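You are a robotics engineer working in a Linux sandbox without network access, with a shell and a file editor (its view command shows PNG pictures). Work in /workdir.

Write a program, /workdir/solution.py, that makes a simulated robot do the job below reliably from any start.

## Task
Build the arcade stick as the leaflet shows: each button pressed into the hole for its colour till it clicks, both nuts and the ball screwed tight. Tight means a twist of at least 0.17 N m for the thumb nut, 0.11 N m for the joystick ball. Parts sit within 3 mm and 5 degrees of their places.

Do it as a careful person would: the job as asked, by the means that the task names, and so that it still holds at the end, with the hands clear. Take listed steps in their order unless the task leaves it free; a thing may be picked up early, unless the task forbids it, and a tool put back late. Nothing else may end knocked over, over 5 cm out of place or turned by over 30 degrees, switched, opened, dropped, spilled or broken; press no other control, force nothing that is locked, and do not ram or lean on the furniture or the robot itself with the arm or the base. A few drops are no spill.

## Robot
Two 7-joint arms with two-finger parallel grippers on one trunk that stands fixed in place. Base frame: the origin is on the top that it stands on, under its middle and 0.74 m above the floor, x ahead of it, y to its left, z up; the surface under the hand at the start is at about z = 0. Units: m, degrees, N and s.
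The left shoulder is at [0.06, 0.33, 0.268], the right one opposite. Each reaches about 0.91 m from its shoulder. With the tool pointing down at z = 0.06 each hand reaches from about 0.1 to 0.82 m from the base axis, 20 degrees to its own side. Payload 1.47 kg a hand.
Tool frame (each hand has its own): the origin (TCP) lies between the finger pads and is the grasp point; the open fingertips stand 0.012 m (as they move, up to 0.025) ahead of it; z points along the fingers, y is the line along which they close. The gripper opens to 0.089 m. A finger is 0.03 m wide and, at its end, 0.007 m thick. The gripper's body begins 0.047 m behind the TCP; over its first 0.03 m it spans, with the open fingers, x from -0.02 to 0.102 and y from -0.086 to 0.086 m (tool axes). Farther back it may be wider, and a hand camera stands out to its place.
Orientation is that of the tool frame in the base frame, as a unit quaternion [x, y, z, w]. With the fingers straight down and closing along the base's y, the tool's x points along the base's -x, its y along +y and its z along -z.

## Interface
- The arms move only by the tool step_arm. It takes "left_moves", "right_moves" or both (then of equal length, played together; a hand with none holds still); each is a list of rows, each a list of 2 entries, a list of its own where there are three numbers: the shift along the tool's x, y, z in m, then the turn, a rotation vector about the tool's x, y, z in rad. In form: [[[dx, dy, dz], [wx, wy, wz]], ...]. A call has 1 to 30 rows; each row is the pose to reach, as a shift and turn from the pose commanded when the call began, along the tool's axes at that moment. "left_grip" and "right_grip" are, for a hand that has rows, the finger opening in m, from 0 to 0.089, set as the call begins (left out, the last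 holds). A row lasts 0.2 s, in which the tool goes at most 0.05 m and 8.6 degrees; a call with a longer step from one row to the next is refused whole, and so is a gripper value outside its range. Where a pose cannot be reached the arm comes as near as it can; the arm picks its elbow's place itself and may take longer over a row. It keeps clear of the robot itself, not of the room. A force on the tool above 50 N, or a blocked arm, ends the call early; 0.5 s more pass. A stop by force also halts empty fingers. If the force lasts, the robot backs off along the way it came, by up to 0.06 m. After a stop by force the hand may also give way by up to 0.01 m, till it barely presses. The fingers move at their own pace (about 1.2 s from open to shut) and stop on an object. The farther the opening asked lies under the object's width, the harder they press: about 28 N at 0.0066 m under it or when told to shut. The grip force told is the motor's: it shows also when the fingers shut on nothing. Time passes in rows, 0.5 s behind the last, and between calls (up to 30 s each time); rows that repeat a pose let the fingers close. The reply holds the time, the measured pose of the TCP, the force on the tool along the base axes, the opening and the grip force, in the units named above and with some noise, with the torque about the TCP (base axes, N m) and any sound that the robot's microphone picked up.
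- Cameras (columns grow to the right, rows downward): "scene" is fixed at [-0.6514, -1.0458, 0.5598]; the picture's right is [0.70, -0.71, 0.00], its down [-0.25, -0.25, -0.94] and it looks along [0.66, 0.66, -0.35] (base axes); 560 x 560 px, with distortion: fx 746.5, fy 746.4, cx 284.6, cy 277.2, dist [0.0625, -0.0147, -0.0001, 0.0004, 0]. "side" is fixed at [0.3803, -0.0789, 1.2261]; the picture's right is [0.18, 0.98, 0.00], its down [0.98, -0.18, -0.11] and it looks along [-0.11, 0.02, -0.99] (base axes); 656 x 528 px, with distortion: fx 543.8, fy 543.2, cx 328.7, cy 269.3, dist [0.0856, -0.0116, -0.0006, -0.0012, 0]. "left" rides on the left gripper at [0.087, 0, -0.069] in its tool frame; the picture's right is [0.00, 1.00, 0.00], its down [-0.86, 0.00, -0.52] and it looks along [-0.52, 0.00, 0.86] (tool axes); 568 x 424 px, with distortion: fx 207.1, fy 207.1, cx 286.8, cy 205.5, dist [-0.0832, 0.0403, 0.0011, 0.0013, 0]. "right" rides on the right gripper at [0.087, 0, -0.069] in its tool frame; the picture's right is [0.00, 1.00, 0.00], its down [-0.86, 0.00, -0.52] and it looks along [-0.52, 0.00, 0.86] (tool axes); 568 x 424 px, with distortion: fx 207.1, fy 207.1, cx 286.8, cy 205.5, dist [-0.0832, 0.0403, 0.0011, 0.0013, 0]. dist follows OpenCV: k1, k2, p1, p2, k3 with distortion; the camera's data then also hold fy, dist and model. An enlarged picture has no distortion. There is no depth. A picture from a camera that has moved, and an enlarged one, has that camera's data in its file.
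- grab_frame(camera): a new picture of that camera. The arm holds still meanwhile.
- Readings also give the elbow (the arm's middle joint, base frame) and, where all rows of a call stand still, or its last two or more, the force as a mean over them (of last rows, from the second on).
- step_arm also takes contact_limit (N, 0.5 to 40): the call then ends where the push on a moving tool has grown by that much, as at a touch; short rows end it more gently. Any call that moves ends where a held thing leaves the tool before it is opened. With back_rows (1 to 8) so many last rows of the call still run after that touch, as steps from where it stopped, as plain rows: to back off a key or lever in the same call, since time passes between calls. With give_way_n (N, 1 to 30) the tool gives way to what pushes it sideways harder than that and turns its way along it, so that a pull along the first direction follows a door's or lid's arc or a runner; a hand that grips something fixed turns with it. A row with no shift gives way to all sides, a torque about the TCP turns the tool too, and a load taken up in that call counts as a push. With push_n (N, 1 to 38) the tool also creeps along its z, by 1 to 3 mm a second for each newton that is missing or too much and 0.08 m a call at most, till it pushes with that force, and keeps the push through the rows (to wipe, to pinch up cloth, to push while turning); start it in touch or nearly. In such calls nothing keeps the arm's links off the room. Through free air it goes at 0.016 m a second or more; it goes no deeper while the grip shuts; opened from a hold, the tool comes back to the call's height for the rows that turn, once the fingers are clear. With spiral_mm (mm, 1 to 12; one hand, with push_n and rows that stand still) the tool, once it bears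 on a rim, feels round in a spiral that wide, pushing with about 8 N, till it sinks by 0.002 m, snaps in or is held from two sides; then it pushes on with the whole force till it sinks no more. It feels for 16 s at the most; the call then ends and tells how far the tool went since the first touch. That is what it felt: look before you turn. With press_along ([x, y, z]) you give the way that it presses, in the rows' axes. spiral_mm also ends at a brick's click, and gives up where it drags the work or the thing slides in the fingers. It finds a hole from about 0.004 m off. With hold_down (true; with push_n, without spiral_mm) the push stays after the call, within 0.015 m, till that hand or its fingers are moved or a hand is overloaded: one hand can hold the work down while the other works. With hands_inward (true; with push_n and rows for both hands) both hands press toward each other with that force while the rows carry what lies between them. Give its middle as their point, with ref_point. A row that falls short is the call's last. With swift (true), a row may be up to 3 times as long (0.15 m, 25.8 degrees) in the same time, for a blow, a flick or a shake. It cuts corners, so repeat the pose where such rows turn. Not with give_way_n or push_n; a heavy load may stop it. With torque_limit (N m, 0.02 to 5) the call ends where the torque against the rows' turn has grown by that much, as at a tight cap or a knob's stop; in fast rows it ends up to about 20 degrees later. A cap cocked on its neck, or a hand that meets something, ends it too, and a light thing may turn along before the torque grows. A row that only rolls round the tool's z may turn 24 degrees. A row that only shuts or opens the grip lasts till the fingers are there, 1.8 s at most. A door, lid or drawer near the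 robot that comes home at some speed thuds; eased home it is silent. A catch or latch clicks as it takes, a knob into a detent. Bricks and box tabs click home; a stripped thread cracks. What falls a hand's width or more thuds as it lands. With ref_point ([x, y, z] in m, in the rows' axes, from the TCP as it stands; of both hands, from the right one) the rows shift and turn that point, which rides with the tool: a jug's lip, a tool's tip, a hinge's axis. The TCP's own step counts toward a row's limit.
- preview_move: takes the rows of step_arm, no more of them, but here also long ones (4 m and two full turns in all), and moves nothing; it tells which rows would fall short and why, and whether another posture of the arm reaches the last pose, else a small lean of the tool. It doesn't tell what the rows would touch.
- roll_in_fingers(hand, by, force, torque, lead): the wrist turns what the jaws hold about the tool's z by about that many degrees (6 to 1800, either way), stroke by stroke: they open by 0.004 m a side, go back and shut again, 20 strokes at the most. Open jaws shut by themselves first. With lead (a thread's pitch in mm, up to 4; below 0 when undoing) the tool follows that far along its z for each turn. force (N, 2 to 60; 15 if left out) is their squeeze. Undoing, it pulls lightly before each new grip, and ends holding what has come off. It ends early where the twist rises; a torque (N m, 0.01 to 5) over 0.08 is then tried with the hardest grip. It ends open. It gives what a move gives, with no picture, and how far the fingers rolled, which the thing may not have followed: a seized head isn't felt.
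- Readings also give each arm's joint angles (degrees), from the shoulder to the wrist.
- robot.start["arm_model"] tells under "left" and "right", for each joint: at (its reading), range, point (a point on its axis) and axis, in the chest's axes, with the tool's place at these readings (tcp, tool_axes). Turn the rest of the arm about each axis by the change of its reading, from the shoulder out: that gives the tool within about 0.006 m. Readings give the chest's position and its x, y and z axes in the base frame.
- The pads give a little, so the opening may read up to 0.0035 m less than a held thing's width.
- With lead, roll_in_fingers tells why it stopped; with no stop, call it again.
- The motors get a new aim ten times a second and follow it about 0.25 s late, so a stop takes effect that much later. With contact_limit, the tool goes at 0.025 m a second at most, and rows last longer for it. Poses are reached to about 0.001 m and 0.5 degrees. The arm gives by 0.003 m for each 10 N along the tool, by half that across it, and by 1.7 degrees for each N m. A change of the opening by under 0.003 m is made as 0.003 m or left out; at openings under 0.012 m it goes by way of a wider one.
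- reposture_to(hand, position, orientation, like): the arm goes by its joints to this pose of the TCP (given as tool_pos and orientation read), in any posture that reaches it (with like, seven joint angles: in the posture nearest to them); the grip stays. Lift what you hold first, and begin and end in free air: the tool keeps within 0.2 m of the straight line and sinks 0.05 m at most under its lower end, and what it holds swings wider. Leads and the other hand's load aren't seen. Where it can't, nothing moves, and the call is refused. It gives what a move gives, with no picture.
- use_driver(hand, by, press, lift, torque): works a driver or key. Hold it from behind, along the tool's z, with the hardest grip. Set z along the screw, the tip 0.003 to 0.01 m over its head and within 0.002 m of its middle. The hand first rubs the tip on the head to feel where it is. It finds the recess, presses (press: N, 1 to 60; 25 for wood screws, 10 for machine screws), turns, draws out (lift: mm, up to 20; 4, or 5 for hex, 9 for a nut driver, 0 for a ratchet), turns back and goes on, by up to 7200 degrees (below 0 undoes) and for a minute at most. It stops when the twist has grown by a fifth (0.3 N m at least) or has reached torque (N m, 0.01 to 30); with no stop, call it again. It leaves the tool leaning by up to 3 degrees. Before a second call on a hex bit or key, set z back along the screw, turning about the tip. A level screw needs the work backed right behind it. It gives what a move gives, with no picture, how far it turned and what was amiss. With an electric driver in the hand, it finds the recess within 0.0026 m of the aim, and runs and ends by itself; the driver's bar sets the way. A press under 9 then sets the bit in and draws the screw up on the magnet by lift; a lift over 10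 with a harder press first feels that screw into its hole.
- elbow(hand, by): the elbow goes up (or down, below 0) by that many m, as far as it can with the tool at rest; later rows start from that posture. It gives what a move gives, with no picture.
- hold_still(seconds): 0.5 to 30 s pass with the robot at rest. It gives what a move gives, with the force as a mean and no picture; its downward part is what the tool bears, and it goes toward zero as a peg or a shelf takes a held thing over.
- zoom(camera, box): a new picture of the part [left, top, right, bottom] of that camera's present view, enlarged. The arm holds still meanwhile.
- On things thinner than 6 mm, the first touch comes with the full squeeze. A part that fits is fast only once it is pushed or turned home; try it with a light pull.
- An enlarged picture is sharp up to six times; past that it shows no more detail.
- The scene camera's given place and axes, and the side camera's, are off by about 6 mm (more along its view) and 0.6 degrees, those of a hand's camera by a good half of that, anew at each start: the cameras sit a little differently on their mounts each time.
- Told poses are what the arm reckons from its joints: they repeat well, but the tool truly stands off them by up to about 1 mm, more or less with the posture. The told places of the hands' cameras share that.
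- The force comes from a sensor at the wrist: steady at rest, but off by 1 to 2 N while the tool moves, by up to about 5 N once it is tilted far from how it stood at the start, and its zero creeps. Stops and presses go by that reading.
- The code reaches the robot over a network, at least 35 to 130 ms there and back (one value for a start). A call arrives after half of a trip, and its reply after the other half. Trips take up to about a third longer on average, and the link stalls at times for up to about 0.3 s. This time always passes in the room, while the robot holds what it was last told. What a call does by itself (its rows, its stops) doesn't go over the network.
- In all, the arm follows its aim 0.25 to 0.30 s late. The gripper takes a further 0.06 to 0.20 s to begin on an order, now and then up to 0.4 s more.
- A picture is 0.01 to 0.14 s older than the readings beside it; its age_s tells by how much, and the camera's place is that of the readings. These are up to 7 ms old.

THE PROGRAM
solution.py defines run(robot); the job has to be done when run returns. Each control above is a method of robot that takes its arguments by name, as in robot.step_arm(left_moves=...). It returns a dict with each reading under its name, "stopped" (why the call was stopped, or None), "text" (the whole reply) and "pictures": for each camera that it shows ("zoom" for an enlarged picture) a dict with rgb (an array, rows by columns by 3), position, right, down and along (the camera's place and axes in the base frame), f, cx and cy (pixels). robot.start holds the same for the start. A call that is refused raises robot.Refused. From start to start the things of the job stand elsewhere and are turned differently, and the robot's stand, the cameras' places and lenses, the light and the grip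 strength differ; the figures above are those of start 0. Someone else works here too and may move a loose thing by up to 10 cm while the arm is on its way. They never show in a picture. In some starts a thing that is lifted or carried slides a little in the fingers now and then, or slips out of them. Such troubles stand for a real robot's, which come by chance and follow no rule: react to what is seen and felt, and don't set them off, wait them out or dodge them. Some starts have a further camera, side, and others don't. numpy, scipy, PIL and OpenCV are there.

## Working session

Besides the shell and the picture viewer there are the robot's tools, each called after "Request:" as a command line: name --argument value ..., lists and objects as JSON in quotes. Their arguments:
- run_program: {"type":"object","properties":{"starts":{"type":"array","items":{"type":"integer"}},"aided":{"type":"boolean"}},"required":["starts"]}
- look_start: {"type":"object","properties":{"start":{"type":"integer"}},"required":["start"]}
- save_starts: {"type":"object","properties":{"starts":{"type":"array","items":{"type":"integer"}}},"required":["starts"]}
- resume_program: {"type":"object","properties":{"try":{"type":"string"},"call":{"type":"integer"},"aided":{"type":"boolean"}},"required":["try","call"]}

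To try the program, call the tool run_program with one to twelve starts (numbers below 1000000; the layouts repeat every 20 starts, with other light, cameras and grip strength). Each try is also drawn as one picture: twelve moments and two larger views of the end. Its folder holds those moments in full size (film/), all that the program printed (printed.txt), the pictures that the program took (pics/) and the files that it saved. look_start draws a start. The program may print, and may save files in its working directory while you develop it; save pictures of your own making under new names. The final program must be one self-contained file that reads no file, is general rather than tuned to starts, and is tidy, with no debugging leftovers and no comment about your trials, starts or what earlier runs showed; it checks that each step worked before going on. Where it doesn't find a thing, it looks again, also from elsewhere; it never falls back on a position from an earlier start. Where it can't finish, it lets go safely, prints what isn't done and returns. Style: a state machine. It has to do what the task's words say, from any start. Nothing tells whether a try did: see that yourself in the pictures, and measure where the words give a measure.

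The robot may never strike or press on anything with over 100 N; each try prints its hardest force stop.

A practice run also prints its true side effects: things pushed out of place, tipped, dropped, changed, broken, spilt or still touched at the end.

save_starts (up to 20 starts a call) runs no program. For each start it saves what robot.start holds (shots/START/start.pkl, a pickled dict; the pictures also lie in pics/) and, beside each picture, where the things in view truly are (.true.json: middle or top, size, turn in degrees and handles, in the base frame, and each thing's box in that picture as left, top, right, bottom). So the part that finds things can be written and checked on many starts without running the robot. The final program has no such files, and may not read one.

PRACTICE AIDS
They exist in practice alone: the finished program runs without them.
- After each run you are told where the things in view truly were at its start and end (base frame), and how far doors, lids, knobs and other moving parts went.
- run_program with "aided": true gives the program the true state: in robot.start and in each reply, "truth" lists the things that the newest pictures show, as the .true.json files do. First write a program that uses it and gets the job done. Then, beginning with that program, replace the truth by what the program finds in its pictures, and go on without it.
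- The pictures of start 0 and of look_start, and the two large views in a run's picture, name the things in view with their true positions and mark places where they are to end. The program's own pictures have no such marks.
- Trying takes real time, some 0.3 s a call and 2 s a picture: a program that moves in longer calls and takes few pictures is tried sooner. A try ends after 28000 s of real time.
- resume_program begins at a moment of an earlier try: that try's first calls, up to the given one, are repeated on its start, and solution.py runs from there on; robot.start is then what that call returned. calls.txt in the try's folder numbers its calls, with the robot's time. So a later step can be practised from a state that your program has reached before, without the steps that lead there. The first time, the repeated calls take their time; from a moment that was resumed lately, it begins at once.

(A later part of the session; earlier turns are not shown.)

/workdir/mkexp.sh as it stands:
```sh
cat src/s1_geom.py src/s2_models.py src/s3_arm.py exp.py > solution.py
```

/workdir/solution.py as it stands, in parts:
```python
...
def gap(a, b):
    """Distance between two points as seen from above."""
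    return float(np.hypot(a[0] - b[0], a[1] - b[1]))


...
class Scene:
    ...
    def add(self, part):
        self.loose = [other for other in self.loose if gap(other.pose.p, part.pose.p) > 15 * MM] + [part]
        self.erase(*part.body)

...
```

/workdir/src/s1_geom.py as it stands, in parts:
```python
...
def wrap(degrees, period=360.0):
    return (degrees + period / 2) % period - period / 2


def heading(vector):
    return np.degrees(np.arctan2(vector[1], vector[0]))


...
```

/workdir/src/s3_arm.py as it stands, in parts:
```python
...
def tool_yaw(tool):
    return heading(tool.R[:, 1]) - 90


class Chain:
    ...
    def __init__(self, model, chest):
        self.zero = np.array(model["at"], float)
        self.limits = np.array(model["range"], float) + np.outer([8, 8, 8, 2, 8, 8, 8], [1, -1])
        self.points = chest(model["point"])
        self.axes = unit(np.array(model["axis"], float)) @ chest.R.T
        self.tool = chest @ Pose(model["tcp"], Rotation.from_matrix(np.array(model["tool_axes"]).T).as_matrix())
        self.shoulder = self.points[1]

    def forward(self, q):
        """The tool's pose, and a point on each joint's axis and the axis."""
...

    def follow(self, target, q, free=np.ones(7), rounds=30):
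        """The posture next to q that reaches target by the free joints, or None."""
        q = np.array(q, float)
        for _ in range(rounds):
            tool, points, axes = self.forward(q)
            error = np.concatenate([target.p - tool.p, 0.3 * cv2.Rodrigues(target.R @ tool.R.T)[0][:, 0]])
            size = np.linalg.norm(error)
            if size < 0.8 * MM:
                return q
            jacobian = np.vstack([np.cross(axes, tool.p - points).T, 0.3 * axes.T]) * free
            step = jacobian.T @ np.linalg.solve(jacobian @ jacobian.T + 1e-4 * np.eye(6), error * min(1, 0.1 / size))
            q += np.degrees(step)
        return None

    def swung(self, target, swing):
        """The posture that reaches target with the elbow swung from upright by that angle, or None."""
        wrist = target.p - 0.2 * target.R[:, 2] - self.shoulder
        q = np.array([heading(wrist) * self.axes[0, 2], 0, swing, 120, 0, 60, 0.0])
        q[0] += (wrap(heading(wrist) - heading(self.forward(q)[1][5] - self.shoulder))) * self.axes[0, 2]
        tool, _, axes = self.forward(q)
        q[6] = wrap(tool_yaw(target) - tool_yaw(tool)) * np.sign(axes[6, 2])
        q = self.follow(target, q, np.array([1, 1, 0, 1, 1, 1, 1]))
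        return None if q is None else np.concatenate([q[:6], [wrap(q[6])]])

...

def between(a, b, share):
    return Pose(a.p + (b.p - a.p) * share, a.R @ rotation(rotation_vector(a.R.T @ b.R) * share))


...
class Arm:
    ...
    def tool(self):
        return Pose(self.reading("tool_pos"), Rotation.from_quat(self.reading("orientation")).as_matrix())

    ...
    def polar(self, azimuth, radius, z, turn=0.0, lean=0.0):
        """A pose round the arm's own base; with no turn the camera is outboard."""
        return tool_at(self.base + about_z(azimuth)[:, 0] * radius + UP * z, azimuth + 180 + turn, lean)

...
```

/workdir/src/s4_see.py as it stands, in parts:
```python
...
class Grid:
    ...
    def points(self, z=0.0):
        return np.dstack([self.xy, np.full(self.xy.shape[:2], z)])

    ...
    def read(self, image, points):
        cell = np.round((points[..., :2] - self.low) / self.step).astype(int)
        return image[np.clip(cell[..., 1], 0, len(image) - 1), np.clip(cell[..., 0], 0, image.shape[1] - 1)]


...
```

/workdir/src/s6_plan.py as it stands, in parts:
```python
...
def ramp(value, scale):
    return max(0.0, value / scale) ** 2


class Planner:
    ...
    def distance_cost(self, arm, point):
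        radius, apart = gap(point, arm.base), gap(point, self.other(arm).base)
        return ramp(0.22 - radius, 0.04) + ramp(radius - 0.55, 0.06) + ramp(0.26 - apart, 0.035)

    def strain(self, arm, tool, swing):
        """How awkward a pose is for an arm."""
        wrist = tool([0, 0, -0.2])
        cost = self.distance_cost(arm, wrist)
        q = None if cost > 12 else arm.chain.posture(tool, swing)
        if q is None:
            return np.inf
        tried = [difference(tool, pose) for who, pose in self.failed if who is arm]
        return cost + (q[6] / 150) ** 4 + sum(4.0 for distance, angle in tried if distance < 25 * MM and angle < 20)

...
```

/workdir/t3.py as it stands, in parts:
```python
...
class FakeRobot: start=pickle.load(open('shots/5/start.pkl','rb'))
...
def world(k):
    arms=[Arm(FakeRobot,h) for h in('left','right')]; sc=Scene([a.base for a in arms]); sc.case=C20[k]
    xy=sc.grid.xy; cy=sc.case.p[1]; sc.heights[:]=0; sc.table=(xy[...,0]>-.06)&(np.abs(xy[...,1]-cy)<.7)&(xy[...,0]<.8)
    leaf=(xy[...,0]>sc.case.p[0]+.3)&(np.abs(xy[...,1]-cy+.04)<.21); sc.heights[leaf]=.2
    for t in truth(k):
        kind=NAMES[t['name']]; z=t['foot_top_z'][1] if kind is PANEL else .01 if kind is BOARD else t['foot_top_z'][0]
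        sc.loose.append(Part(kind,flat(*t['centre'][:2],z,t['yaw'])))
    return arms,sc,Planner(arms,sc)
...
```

```bash
cd /workdir; python3 - <<'E'
import re,glob,numpy as np
seen=set()
for f in sorted(glob.glob('runs/01*/log.txt')+glob.glob('runs/02[01]*/log.txt')):
    for l in open(f):
        m=re.match(r'#(\d+) \d+s (\w+) (\w) .* p ([-\d.,]+) q ([-\d,]+)',l)
        if m:
            p=np.array(eval(m[4])); r=np.hypot(p[0]-60,p[1]-(330 if m[3]=='l' else -330))
            key=(round(r/8),round(p[2]/25))
            if r<225 and key not in seen: seen.add(key); print(f[5:8],m[1],m[2],m[3],round(r),p[2],m[5])
E
cat > t1.py <<'E'
__name__='x'; exec(open('t3.py').read())
a=world(0)[0][1]; c=a.chain; rng=np.random.default_rng(0)
print(c.points.round(3),c.tool.p)
lim=np.array(FakeRobot.start['arm_model']['right']['range'])
for r,z in ((.18,.078),(.155,.078),(.128,.078),(.18,.03)):
    T=a.polar(3,r,z,0); S={}
    for n in range(500):
        q=c.follow(T,rng.uniform(lim[:,0],lim[:,1]),rounds=60)
        if q is None: continue
        q=wrap(q); q[3]%=360
        if np.all((q>lim[:,0]+3)&(q<lim[:,1]-1)):
            e=c.forward(q)[1][3]; S[tuple(np.round(q[[1,2,4]]/45))]=(q.round().tolist(),(e-a.base).round(2).tolist())
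    print(r,z,len(S)); [print('   ',v) for v in sorted(S.values(),key=lambda v:-v[1][2])[:9]]
E
python3 t1.py
```

```text
017 274 repo r 182 169.8 -57,-66,-1,172,-1,74,1
017 275 step r 181 117.1 -57,-62,-1,179,-1,63,1
017 278 step r 181 61.3 -22,-68,-59,181,-60,68,36
017 280 step r 179 26.3 -15,-70,-79,181,-79,70,44
017 282 step r 179 65.9 -16,-78,-65,180,-65,79,41
017 284 step r 180 156.9 -9,-85,-42,170,-42,93,42
019 344 repo r 215 169.9 5,-54,0,168,0,66,-0
019 345 step r 215 141.0 5,-52,0,171,0,60,0
019 348 step r 215 83.6 5,-42,0,178,0,44,-0
019 350 step r 215 48.6 5,-32,0,180,0,32,-0
019 352 step r 214 89.5 5,-43,0,177,0,46,-0
019 423 repo r 190 169.9 80,-62,2,171,1,72,-1
019 424 step r 190 122.3 80,-59,2,177,2,62,-2
019 427 step r 185 66.1 124,-76,-65,179,-64,77,41
019 429 step r 184 30.2 125,-68,-77,180,-77,68,44
[[ 0.06  -0.33   0.268]
 [ 0.06  -0.33   0.268]
 [-0.019 -0.546  0.45 ]
 [ 0.022 -0.534  0.481]
 [ 0.303 -0.339  0.56 ]
 [ 0.303 -0.339  0.56 ]
 [ 0.36  -0.29   0.463]] [ 0.36048388 -0.29034428  0.3129    ]
0.18 0.078 34
    ([137.0, 14.0, -141.0, 157.0, -165.0, -35.0, 160.0], [-0.0, 0.04, 0.56])
    ([66.0, -19.0, -51.0, 158.0, 155.0, -37.0, -146.0], [0.01, -0.08, 0.56])
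    ([-147.0, 12.0, 154.0, 156.0, 171.0, -34.0, -168.0], [0.0, -0.03, 0.56])
    ([-115.0, 19.0, 129.0, 158.0, 155.0, -37.0, -147.0], [0.01, -0.08, 0.56])
    ([-43.0, -14.0, 39.0, 157.0, -165.0, -35.0, 160.0], [0.0, 0.04, 0.56])
    ([42.0, -13.0, -33.0, 157.0, 168.0, -35.0, -163.0], [0.0, -0.04, 0.56])
    ([28.0, -11.0, -21.0, 156.0, 173.0, -34.0, -170.0], [0.0, -0.02, 0.56])
    ([-62.0, -21.0, 53.0, 158.0, -153.0, -38.0, 143.0], [0.0, 0.08, 0.55])
    ([119.0, 20.0, -128.0, 158.0, -154.0, -37.0, 145.0], [0.0, 0.08, 0.55])
0.155 0.078 22
    ([19.0, -16.0, -13.0, 161.0, 174.0, -34.0, -171.0], [-0.02, -0.02, 0.56])
    ([-35.0, -18.0, 30.0, 162.0, -164.0, -35.0, 158.0], [-0.03, 0.05, 0.56])
    ([132.0, 22.0, -141.0, 162.0, -157.0, -37.0, 147.0], [-0.02, 0.08, 0.56])
    ([153.0, 17.0, -156.0, 161.0, -168.0, -35.0, 163.0], [-0.03, 0.04, 0.56])
    ([-137.0, 19.0, 149.0, 162.0, 163.0, -36.0, -156.0], [-0.02, -0.06, 0.56])
    ([51.0, -21.0, -37.0, 162.0, 159.0, -37.0, -150.0], [-0.02, -0.07, 0.56])
    ([-24.0, -17.0, 21.0, 161.0, -170.0, -35.0, 165.0], [-0.03, 0.03, 0.56])
    ([158.0, 16.0, -160.0, 161.0, -170.0, -35.0, 166.0], [-0.03, 0.03, 0.56])
    ([-150.0, 17.0, 159.0, 161.0, 169.0, -35.0, -165.0], [-0.02, -0.04, 0.56])
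0.128 0.078 19
    ([157.0, 23.0, -162.0, 166.0, -168.0, -36.0, 161.0], [-0.06, 0.04, 0.56])
    ([-156.0, 22.0, 165.0, 166.0, 170.0, -36.0, -165.0], [-0.05, -0.04, 0.56])
    ([-22.0, -23.0, 18.0, 166.0, -169.0, -36.0, 162.0], [-0.06, 0.04, 0.56])
    ([25.0, -22.0, -16.0, 166.0, 170.0, -36.0, -164.0], [-0.05, -0.04, 0.56])
    ([-148.0, 23.0, 160.0, 167.0, 167.0, -36.0, -159.0], [-0.05, -0.05, 0.56])
    ([29.0, -23.0, -18.0, 166.0, 168.0, -36.0, -162.0], [-0.05, -0.05, 0.56])
    ([-17.0, -22.0, 15.0, 166.0, -171.0, -36.0, 166.0], [-0.06, 0.03, 0.56])
    ([-35.0, -25.0, 27.0, 167.0, -162.0, -37.0, 151.0], [-0.05, 0.07, 0.55])
    ([53.0, -29.0, -34.0, 168.0, 155.0, -39.0, -141.0], [-0.04, -0.1, 0.55])
0.18 0.03 19
    ([88.0, -6.0, -79.0, 158.0, 164.0, -24.0, -159.0], [0.05, -0.02, 0.56])
    ([96.0, 8.0, -101.0, 158.0, -161.0, -24.0, 155.0], [0.05, 0.04, 0.56])
    ([-88.0, 7.0, 98.0, 158.0, 163.0, -24.0, -157.0], [0.05, -0.03, 0.56])
    ([-84.0, -8.0, 79.0, 159.0, -160.0, -24.0, 154.0], [0.05, 0.04, 0.56])
    ([-89.0, -17.0, 78.0, 161.0, -142.0, -28.0, 130.0], [0.05, 0.08, 0.55])
    ([-85.0, 17.0, 102.0, 161.0, 141.0, -28.0, -130.0], [0.06, -0.07, 0.55])
    ([96.0, -21.0, -77.0, 162.0, 136.0, -30.0, -124.0], [0.06, -0.09, 0.55])
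    ([88.0, 26.0, -103.0, 164.0, -128.0, -34.0, 114.0], [0.06, 0.12, 0.54])
    ([98.0, -27.0, -77.0, 164.0, 128.0, -34.0, -113.0], [0.07, -0.11, 0.53])
```

```bash
cd /workdir; python3 - <<'E'
s=open('src/s3_arm.py').read()
old=s[s.index('    def swung(self'):s.index('def between')]
new='''    def settle(self, target, q, fixed):
        """The posture of q's sort that reaches target with one joint fixed, if it is within the joints' ranges."""
        q = np.array(q, float)
        tool = self.forward(q)[0]
        turn = heading(target([0, 0, -0.2]) - self.shoulder) - heading(tool([0, 0, -0.2]) - self.shoulder)
        q[0] = wrap(turn) * self.axes[0, 2]
        tool, _, axes = self.forward(q)
        q[6] = wrap(tool_yaw(target) - tool_yaw(tool)) * np.sign(axes[6, 2])
        q = self.follow(target, q, np.arange(7) != fixed)
        if q is not None:
            q[6] = wrap(q[6])
            if np.all((self.limits[:, 0] < q) & (q < self.limits[:, 1])):
                return q
        return None

    def posture(self, target, swing=0):
        """The elbow up, or swung aside by that angle; close to the base the wrist is turned over. None: no reach."""
        q = self.settle(target, [0, 0, swing, 120, 0, 60, 0], 2)
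        if q is None and gap(target.p, self.shoulder) < 0.23 and target.R[2, 2] < -0.99:
            over = [self.settle(target, [0, -20, 0, 160, side * 155, -35, 0], 4) for side in (1, -1)]
            return min((q for q in over if q is not None), key=lambda q: abs(q[6]), default=None)
        return q


'''
s=s.replace(old,new)
s=s.replace("def follow(self, target, q, free=np.ones(7), rounds=30):","def follow(self, target, q, free):").replace("for _ in range(rounds):","for _ in range(30):")
s=s.replace("np.outer([8, 8, 8, 2, 8, 8, 8], [1, -1])","np.outer([8, 8, 8, 0, 8, 8, 8], [1, -1])")
open('src/s3_arm.py','w').write(s)
s=open('src/s6_plan.py').read()
s=s.replace("return ramp(0.22 - radius, 0.04) +","return ramp(0.22 - radius, 0.05) + ramp(0.125 - radius, 0.004) +")
s=s.replace("return cost + (q[6] / 150) ** 4 + sum(","return cost + (q[5] < -15) + (q[6] / 150) ** 4 + sum(")
open('src/s6_plan.py','w').write(s)
E
cat > t1.py <<'E'
__name__='x'; exec(open('t3.py').read())
arms=world(0)[0]
for a in arms:
  for r,z,turn,lean in ((.2,.078,80,0),(.19,.078,0,0),(.167,.078,80,0),(.128,.078,80,0),(.128,.078,-80,0),(.128,.22,80,0),(.2,.03,60,0),(.22,.03,0,0),(.1,.04,0,-20),(.1,.04,0,-30),(.15,.04,0,-20),(.68,.04,0,0),(.72,.04,0,25)):
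    q=a.chain.posture(a.polar(3,r,z,turn,lean)); print(a.name,r,z,turn,lean,None if q is None else q.round())
E
python3 t1.py
```

```text
left 0.2 0.078 80 0 [ -3. -46.   0. 181.   0.  46.  80.]
left 0.19 0.078 0 0 [  64.  -18.  -56.  156.  155.  -37. -147.]
left 0.167 0.078 80 0 [ 55. -21. -46. 160. 155. -37. -65.]
left 0.128 0.078 80 0 [ 46. -29. -34. 168. 155. -39. -61.]
left 0.128 0.078 -80 0 [ -52.  -29.   34.  168. -155.  -39.   61.]
left 0.128 0.22 80 0 [ -3. -82.   0. 167.   0.  95.  80.]
left 0.2 0.03 60 0 [103. -11. -96. 155. 155. -26. -88.]
left 0.22 0.03 0 0 [ -3. -23.   0. 179.  -0.  24.   0.]
left 0.1 0.04 0 -20 None
left 0.1 0.04 0 -30 [ -3. -24.   0. 176.   0.  58.   0.]
left 0.15 0.04 0 -20 [ -3. -25.   0. 175.   0.  50.   0.]
left 0.68 0.04 0 0 [-3. 55.  0. 66.  0. 59.  0.]
left 0.72 0.04 0 25 [-3. 48.  0. 88. -0. 19.  0.]
right 0.2 0.078 80 0 [  3. -46.   0. 181.   0.  46. -80.]
right 0.19 0.078 0 0 [  70.  -18.  -56.  156.  155.  -37. -147.]
right 0.167 0.078 80 0 [ -55.  -21.   46.  160. -155.  -37.   65.]
right 0.128 0.078 80 0 [ -46.  -29.   34.  168. -155.  -39.   61.]
right 0.128 0.078 -80 0 [ 52. -29. -34. 168. 155. -39. -61.]
right 0.128 0.22 80 0 [  3. -82.   0. 167.   0.  95. -80.]
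right 0.2 0.03 60 0 [-103.  -11.   97.  155. -155.  -26.   88.]
right 0.22 0.03 0 0 [  3. -23.   0. 179.   0.  24.   0.]
right 0.1 0.04 0 -20 None
right 0.1 0.04 0 -30 [  3. -24.   0. 176.   0.  58.   0.]
right 0.15 0.04 0 -20 [  3. -25.   0. 175.   0.  50.   0.]
right 0.68 0.04 0 0 [ 3. 55.  0. 66.  0. 59.  0.]
right 0.72 0.04 0 25 [ 3. 48.  0. 88.  0. 19.  0.]
```

```bash
cd /workdir && ls && wc -l src/*.py && cat src/s1_geom.py
```

```text
base.py
build.py
cam.py
dev.py
dev_head.py
exp.py
exp1.py
exp_full1.py
exph.py
m1.py
m2.py
measure.py
mkexp.sh
mont.py
my
off.py
pics
plot.py
runs
shots
solution.py
src
start0
t1.py
t2.py
t3.py
truths.py
  461 src/s1_geom.py
  231 src/s2_models.py
  204 src/s3_arm.py
  194 src/s4_see.py
   83 src/s5_scene.py
  183 src/s6_plan.py
 1356 total
"""Builds the arcade stick that the leaflet shows, with two arms and their hand cameras."""
from dataclasses import dataclass, replace
from enum import Enum, auto

import cv2
import numpy as np
from scipy.spatial.transform import Rotation

MM = 0.001
UP = np.array([0.0, 0.0, 1.0])


# ---------------------------------------------------------------- geometry

def rotation(vector):
    return cv2.Rodrigues(np.array(vector, float))[0]


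def rotation_vector(matrix):
    return Rotation.from_matrix(matrix).as_rotvec()


def about_z(degrees):
    return rotation([0, 0, np.radians(degrees)])


def wrap(degrees, period=360.0):
    return (degrees + period / 2) % period - period / 2


def heading(vector):
    return np.degrees(np.arctan2(vector[1], vector[0]))


def unit(vector):
    return vector / np.maximum(np.linalg.norm(vector, axis=-1, keepdims=True), 1e-12)


def gap(a, b):
    """Distance between two points as seen from above."""
    return float(np.hypot(a[0] - b[0], a[1] - b[1]))


class Pose:
    """A place p and a rotation R; pose @ pose composes, pose(points) maps points."""

    def __init__(self, p=(0, 0, 0), R=None):
        self.p = np.array(p, float)
        self.R = np.eye(3) if R is None else np.array(R, float)

    def __matmul__(self, other):
        return Pose(self(other.p), self.R @ other.R)

    def __call__(self, points):
        return np.asarray(points, float) @ self.R.T + self.p

    def inverse(self):
        return Pose(-self.R.T @ self.p, self.R.T)

    def nudged(self, twist):
        """Shifted and turned along its own axes."""
        return self @ Pose(twist[:3], rotation(twist[3:]))

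    def shifted(self, shift):
        return Pose(self.p + shift, self.R)

    def raised(self, height):
        return self.shifted(UP * height)

    @property
    def yaw(self):
        return heading(self.R[:, 0])

    @property
    def tilt(self):
        return np.degrees(np.arccos(np.clip(self.R[2, 2], -1, 1)))


def flat(x, y, z=0.0, yaw=0.0):
    return Pose([x, y, z], about_z(yaw))


# ---------------------------------------------------------------- solids and their outlines

@dataclass
class Edges:
    """Points on the outline of a model, with tangents and directions that lead out of it."""
    points: np.ndarray
    tangents: np.ndarray
    outward: np.ndarray
    contrast: object = None
    valid: np.ndarray = None

    def where(self, keep):
        self.valid = keep if self.valid is None else self.valid & keep
        return self

    def shown_by(self, contrast):
        self.contrast = contrast
        return self


class Prism:
    """An upright solid, or hole, between the heights z0 and z1."""
    z0 = z1 = 0.0

    def rim(self):
        raise NotImplementedError

    def beside(self, points):
        """How far the points lie outside it as seen from above."""
        raise NotImplementedError

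    def span(self, start, direction):
        raise NotImplementedError

    def limbs(self, eye):
        """The points of its rim that the eye sees farthest to the right and to the left."""
        raise NotImplementedError

    def hit(self, start, direction, near=-np.inf, far=np.inf):
        """Whether the lines start + t * direction meet it for t between near and far."""
        direction = np.where(np.abs(direction) < 1e-9, 1e-9, direction)
        a, b = (self.z0 - start[..., 2]) / direction[..., 2], (self.z1 - start[..., 2]) / direction[..., 2]
        enter, leave = self.span(start, direction)
        enter = np.maximum(np.maximum(enter, np.minimum(a, b)), near)
        return enter < np.minimum(np.minimum(leave, np.maximum(a, b)), far)

    def ring(self, z, hole=False):
        xy, normal = self.rim()
        points = np.column_stack([xy, np.broadcast_to(z, len(xy))])
        outward = np.column_stack([normal, np.zeros(len(xy))]) * (-1 if hole else 1)
        return Edges(points, np.cross(UP, outward), outward)

    def outline(self, eye, hole=False):
        """Its silhouette from an eye above: the foot of walls that face the eye, else their top."""
        xy, normal = self.rim()
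        facing = np.sum(normal * (eye[:2] - xy), axis=1) * (-1 if hole else 1) > 0
        edges = self.ring(np.where(facing, self.z0, self.z1), hole)
        if hole:
            ray = eye - edges.points
            for z in (self.z0, self.z1):
                crossing = edges.points + ray * ((z - edges.points[:, 2]) / ray[:, 2])[:, None]
                edges.where(self.covers(crossing, 0.01 * MM))
        return edges

    def ends(self, eye):
        """What its two rims add to its silhouette, from an eye anywhere."""
        xy, normal = self.rim()
        facing = np.sum(normal * (eye[:2] - xy), axis=1) > 0
        return [self.ring(self.z0).where(facing != (eye[2] < self.z0)), self.ring(self.z1).where(facing != (eye[2] > self.z1))]

    def distance(self, points):
        """Roughly how far the points are from it; negative inside."""
        return np.maximum(self.beside(points), np.maximum(points[..., 2] - self.z1, self.z0 - points[..., 2]))

    def covers(self, points, margin=0.0):
        return self.beside(points) < margin

    def skin(self):
        """Points on its rims and on the wall between them."""
        return np.concatenate([self.ring(z).points for z in np.linspace(self.z0, self.z1, 2 + int((self.z1 - self.z0) / 0.015))])

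    def flanks(self, eye):
        """The two upright sides of its silhouette."""
        count = int(np.clip((self.z1 - self.z0) / (2 * MM), 1, 10))
        xy = np.repeat(self.limbs(eye), count, axis=0)
        points = np.column_stack([xy, np.tile(self.z0 + (self.z1 - self.z0) * (np.arange(count) + 0.5) / count, 2)])
        outward = unit(np.cross(points - eye, UP)) * np.repeat([1, -1], count)[:, None]
        return Edges(points, np.tile(UP, (2 * count, 1)), outward).where(np.full(2 * count, ~self.covers(eye, 3 * MM)))


class Box(Prism):
    def __init__(self, x, y, length, width, z0, z1, count=12):
        self.centre, self.half = np.array([x, y]), np.array([length, width]) / 2
        self.z0, self.z1, self.count = z0, z1, count

    def beside(self, points):
        return (np.abs(points[..., :2] - self.centre) - self.half).max(axis=-1)

    def rim(self):
        counts = self.count if isinstance(self.count, tuple) else (self.count, self.count)
        xy, normal = [], []
        for side in np.array([[0, 1], [0, -1], [1, 0], [-1, 0]], float):
            n = counts[0 if side[0] == 0 else 1]
            along = ((np.arange(n) + 0.5) / n * 2 - 1) * 0.94
            xy.append(self.centre + (side + np.outer(along, side[::-1])) * self.half)
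            normal.append(np.tile(side, (n, 1)))
        return np.concatenate(xy), np.concatenate(normal)

    def span(self, start, direction):
        a = (self.centre - self.half - start[..., :2]) / direction[..., :2]
        b = (self.centre + self.half - start[..., :2]) / direction[..., :2]
        return np.minimum(a, b).max(axis=-1), np.maximum(a, b).min(axis=-1)

    def limbs(self, eye):
        corners = self.centre + self.half * np.array([[1, 1], [1, -1], [-1, 1], [-1, -1]])
        bearing = wrap(heading((corners - eye[:2]).T) - heading(self.centre - eye[:2]))
        return corners[[np.argmin(bearing), np.argmax(bearing)]]


class Cylinder(Prism):
    def __init__(self, x, y, diameter, z0, z1, count=32):
        self.centre, self.radius = np.array([x, y]), diameter / 2
        self.z0, self.z1, self.count = z0, z1, count

    def beside(self, points):
        return np.linalg.norm(points[..., :2] - self.centre, axis=-1) - self.radius

    def rim(self):
        angle = (np.arange(self.count) + 0.5) * 2 * np.pi / self.count
        normal = np.column_stack([np.cos(angle), np.sin(angle)])
        return self.centre + self.radius * normal, normal

    def span(self, start, direction):
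        offset, d = start[..., :2] - self.centre, direction[..., :2]
        a = np.sum(d * d, axis=-1)
        middle = -np.sum(offset * d, axis=-1) / a
        square = middle ** 2 - (np.sum(offset * offset, axis=-1) - self.radius ** 2) / a
        half = np.sqrt(np.abs(square)) * np.sign(square)
        return middle - half, middle + half

    def limbs(self, eye):
        to_eye = eye[:2] - self.centre
        angle = np.arctan2(*to_eye[::-1]) + np.array([1, -1]) * np.arccos(min(1, self.radius / np.linalg.norm(to_eye)))
        return self.centre + self.radius * np.column_stack([np.cos(angle), np.sin(angle)])


def hidden(points, eye, solids):
    result = np.zeros(points.shape[:-1], bool)
    for solid in solids:
        result |= solid.hit(points, eye - points, 1e-3, 1.0)
    return result


def behind(points, eye, bodies):
    """Which points are hidden by the bodies, each a pose and the solids that stand at it."""
    result = np.zeros(points.shape[:-1], bool)
    for pose, solids in bodies:
        into = pose.inverse()
        result |= hidden(into(points), into(eye), solids)
    return result


def silhouette(solids, eye, contrast):
    """The joint outline of solids that share an axis."""
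    groups = []
    for solid in solids:
        for edges in solid.ends(eye) + [solid.flanks(eye)]:
            for other in solids:
                if other is not solid:
                    for lead in (0.0, 0.5 * MM):
                        beside = edges.points + edges.outward * lead
                        edges.where(~other.hit(beside, eye - beside))
            groups.append(edges.shown_by(contrast))
    return groups


# ---------------------------------------------------------------- the gripper and its camera

OPEN = 0.089
FINGER_WIDTH = 32 * MM
FINGER_THICKNESS = 7 * MM
CAMERA_IN_TOOL = Pose([0.087, 0, -0.069], np.array([[0, 1, 0], [-0.8565, 0, -0.5161], [-0.5161, 0, 0.8565]]).T)


def fingertips(opening):
    """How far the fingertips stand ahead of the TCP: they swing on links 55 mm long."""
    return np.sqrt(0.055 ** 2 - (opening / 2 - 0.009) ** 2) - 0.030


def gripper_solids(opening):
    """What may hide things from the hand's own camera, in the tool frame."""
    tip = fingertips(opening)
    solids = [Box(0, 0, 0.078, 0.112, -0.2, -0.041)]
    for side in (1, -1):
        solids.append(Box(0, side * (opening / 2 + 4.7 * MM), FINGER_WIDTH + 3 * MM, 9 * MM, -0.05, tip + 1.2 * MM))
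        solids.append(Box(0, side * (opening / 2 + 9 * MM), 20 * MM, 14 * MM, -0.05, tip - 5 * MM))
        solids.append(Box(0, side * (opening / 2 + 22 * MM), 30 * MM, 48 * MM, -0.08, tip - 35 * MM))
    return solids


def gripper_skin(opening):
    """Points on the fingers, their links, the body, the camera and the wrist, in the tool frame."""
    tip = fingertips(opening)
    solids = [Box(0, 0, 0.078, 0.112, -0.12, -0.047, (4, 5)), Box(0.081, 0, 0.042, 0.096, -0.08, -0.047, (3, 7)),
              Box(0.05, 0, 0.07, 0.04, -0.055, -0.047, (5, 2)), Cylinder(0, 0, 0.1, -0.2, -0.13, 10)]
    for side in (1, -1):
        solids.append(Box(0, side * (opening / 2 + 3.5 * MM), 31 * MM, 7 * MM, tip - 38 * MM, tip, (6, 2)))
        solids.append(Box(0, side * (opening / 2 + 11 * MM), 18 * MM, 8 * MM, tip - 38 * MM, tip - 12 * MM, (3, 1)))
        solids.append(Box(0, side * (opening / 2 + 22 * MM), 28 * MM, 44 * MM, tip - 50 * MM, tip - 38 * MM, (3, 4)))
    return np.concatenate([solid.skin() for solid in solids])


class View:
    """One picture of a hand camera. mount is the camera's measured offset from its told pose."""

    def __init__(self, picture, opening, mount=np.zeros(6), gains=np.ones(3)):
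        self.raw = np.asarray(picture["rgb"], np.float32)
        self.rgb = self.raw * np.float32(gains)
        self.size = np.array(self.raw.shape[1::-1])
        axes = np.array([picture["right"], picture["down"], picture["along"]], float).T
        self.told = Pose(picture["position"], Rotation.from_matrix(axes).as_matrix())
        self.pose = self.told.nudged(mount)
        self.tool = self.told @ CAMERA_IN_TOOL.inverse()
        self.focal = np.array([picture["f"], picture.get("fy", picture["f"])], float)
        self.centre = np.array([picture["cx"], picture["cy"]], float)
        self.dist = np.array(picture.get("dist", np.zeros(5)), float)
        self.opening = opening

    def pixels(self, local):
        """Pixels of points that are given in the camera's frame."""
        depth = np.maximum(local[..., 2], 1e-4)
        x, y = local[..., 0] / depth, local[..., 1] / depth
        if self.dist.any():
            k1, k2, p1, p2, k3 = self.dist
            r2 = np.minimum(x * x + y * y, 6.0)
            k = 1 + r2 * (k1 + r2 * (k2 + r2 * k3))
            x, y = (x * k + 2 * p1 * x * y + p2 * (r2 + 2 * x * x), y * k + p1 * (r2 + 2 * y * y) + 2 * p2 * x * y)
        return np.stack([x, y], axis=-1) * self.focal + self.centre

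    def project(self, points):
        return self.pixels(self.pose.inverse()(points))

    def on_plane(self, pixels, z):
        """Where the rays through these pixels meet the level plane at height z."""
        pixels = np.asarray(pixels, float)
        xy = (pixels.reshape(-1, 1, 2) - self.centre) / self.focal
        if self.dist.any():
            xy = cv2.undistortPoints(xy, np.eye(3), self.dist)
        rays = np.column_stack([xy[:, 0], np.ones(len(xy))]) @ self.pose.R.T
        points = self.pose.p + rays * ((z - self.pose.p[2]) / np.minimum(rays[:, 2], -1e-3))[:, None]
        return points.reshape(pixels.shape[:-1] + (3,))

    def sees(self, points, margin=2.0):
        """Whether points lie within the picture and clear of the gripper."""
        pixels = self.project(points)
        inside = np.all((pixels > margin) & (pixels < self.size - 1 - margin), axis=-1)
        return inside & ~behind(points, self.pose.p, [(self.tool, gripper_solids(self.opening))])

    def colours(self, pixels):
        pixels = np.asarray(pixels, np.float32)
        grid = pixels.reshape(len(pixels), -1, 2)
        found = cv2.remap(self.rgb, grid[..., 0], grid[..., 1], cv2.INTER_LINEAR, borderMode=cv2.BORDER_REPLICATE)
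        return found.reshape(pixels.shape[:-1] + (3,))


# ---------------------------------------------------------------- fitting a model to pictures

@dataclass
class Match:
    """Model points of one view and the picture edges that they belong to."""
    view: View
    points: np.ndarray
    pixels: np.ndarray
    normals: np.ndarray
    scale: np.ndarray
    found: np.ndarray
    index: np.ndarray

    def errors(self, camera_from_model):
        now = self.view.pixels(camera_from_model(self.points))
        return np.sum((now - self.pixels) * self.normals, axis=1)


def match_edges(view, pose, groups, reach, blockers=()):
    """Looks across each outline point, up to reach metres either way, for the edge in the picture."""
    parts, first = [], 0
    for edges in groups:
        points = pose(edges.points)
        keep = view.sees(points) & ~behind(points, view.pose.p, blockers) & (True if edges.valid is None else edges.valid)
        index = np.flatnonzero(keep)
        first += len(points)
        if not len(index):
            continue
        points = points[index]
        pixels = view.project(points)
        along = unit(view.project(points + edges.tangents[index] @ pose.R.T * 1e-4) - pixels)
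        normals = along[:, ::-1] * [1, -1]
        out = np.sum((view.project(points + edges.outward[index] @ pose.R.T * 1e-4) - pixels) * normals, axis=1)
        normals *= np.where(out < 0, -1, 1)[:, None]
        scale = view.focal[0] / view.pose.inverse()(points)[:, 2]
        half = int(np.clip(reach * np.median(scale), 2, 80))
        steps = np.arange(-half - 4, half + 5.0)
        line = pixels[:, None] + steps[None, :, None] * normals[:, None]
        profile = sum(view.colours(line + along[:, None] * shift) for shift in (-2, -1, 0, 1, 2)) / 5
        level = edges.contrast(profile)
        drop = (level[:, 2:-6] + level[:, 3:-5] - level[:, 5:-3] - level[:, 6:-2]) / 2
        if drop.ndim == 3:
            drop = np.linalg.norm(drop, axis=-1)
        best = np.argmax(drop * np.exp(-0.5 * (steps[4:-4] / (half + 1)) ** 2), axis=1)
        rows = np.arange(len(best))[:, None]
        around = profile[rows, best[:, None] + np.arange(1, 8)]
        change = around[:, :2].mean(axis=1) - around[:, -2:].mean(axis=1)
        slope = np.maximum(np.einsum("nkc,nc->nk", around[:, :-1] - around[:, 1:], change), 0)
        slope = np.maximum(slope - 0.25 * slope.max(axis=1, keepdims=True), 0) + 1e-6
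        offset = steps[4:-4][best] + slope @ np.arange(-2.5, 3) / slope.sum(axis=1)
        found = drop[rows[:, 0], best] > 1.0
        parts.append((edges.points[index], pixels + offset[:, None] * normals, normals, scale, found,
                      index + first - len(edges.points)))
    if not parts:
        return Match(view, np.zeros((0, 3)), np.zeros((0, 2)), np.zeros((0, 2)), np.zeros(0), np.zeros(0, bool),
                     np.zeros(0, int))
    return Match(view, *(np.concatenate(column) for column in zip(*parts)))


def solve(errors, start, sigma, noise):
    """Robust Gauss-Newton for the parameters whose sigma, the prior's width round zero, is not 0."""
    x, free = np.array(start, float), np.flatnonzero(sigma)
    for _ in range(4):
        e = errors(x)
        jacobian = np.column_stack([(errors(x + np.eye(len(x))[i] * 1e-5) - e) / 1e-5 for i in free])
        weight = 1 / (1 + (e / noise) ** 2) ** 1.5 / noise ** 2
        prior = 1 / sigma[free] ** 2
        normal = jacobian.T @ (jacobian * weight[:, None]) + np.diag(prior)
        x[free] -= np.linalg.solve(normal, jacobian.T @ (weight * e) + prior * x[free])
    return x


def freedom(shift=(10, 10, 0), turn=(0, 0, 10)):
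    """How far a pose may be off along and about its own axes, in mm and degrees."""
    return np.concatenate([np.array(shift) * MM, np.radians(turn)])


@dataclass
class Fit:
    pose: Pose
    support: float
    count: int
    mount: np.ndarray = None


def fit_model(model, guess, views, sigma, reach=4 * MM, blockers=(), mount=None):
    """Moves the model till its outline lies on the edges in the views; support is the share that does.

    Given a first guess of mount, the offset of the camera on its mount, that is fitted too."""
    calibrate = mount is not None
    sigma = np.concatenate([sigma, freedom((6, 6, 6), (0.7, 0.7, 0.7)) * calibrate])
    x = np.concatenate([np.zeros(6), mount if calibrate else np.zeros(6)])
    reaches = [reach * 0.6 ** k for k in range(12) if reach * 0.6 ** k > 0.7 * MM] + [0.7 * MM] * 2

    def cameras(x):
        return [view.told.nudged(x[6:]) if calibrate else view.pose for view in views]

    def errors(x, found_only=True):
        pose = guess.nudged(x[:6])
        each = [m.errors(camera.inverse() @ pose) for m, camera in zip(matches, cameras(x))]
        return np.concatenate([e[m.found] if found_only else np.where(m.found, e, np.inf) for e, m in zip(each, matches)])

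    for reach in reaches:
        pose = guess.nudged(x[:6])
        for view, camera in zip(views, cameras(x)):
            view.pose = camera
        matches = [match_edges(view, pose, model(pose.inverse()(view.pose.p)), reach, blockers) for view in views]
        if sum(m.found.sum() for m in matches) < 8:
            return Fit(guess, 0.0, 0)
        scale = np.concatenate([m.scale[m.found] for m in matches])
        x = solve(errors, x, sigma, np.maximum(0.4 * reach * scale, 0.7))
    scale = np.concatenate([m.scale for m in matches])
    close = np.abs(errors(x, False)) < np.maximum(0.35 * MM * scale, 1.0)
    return Fit(guess.nudged(x[:6]), float(close.mean()), int(close.sum()), x[6:])
```

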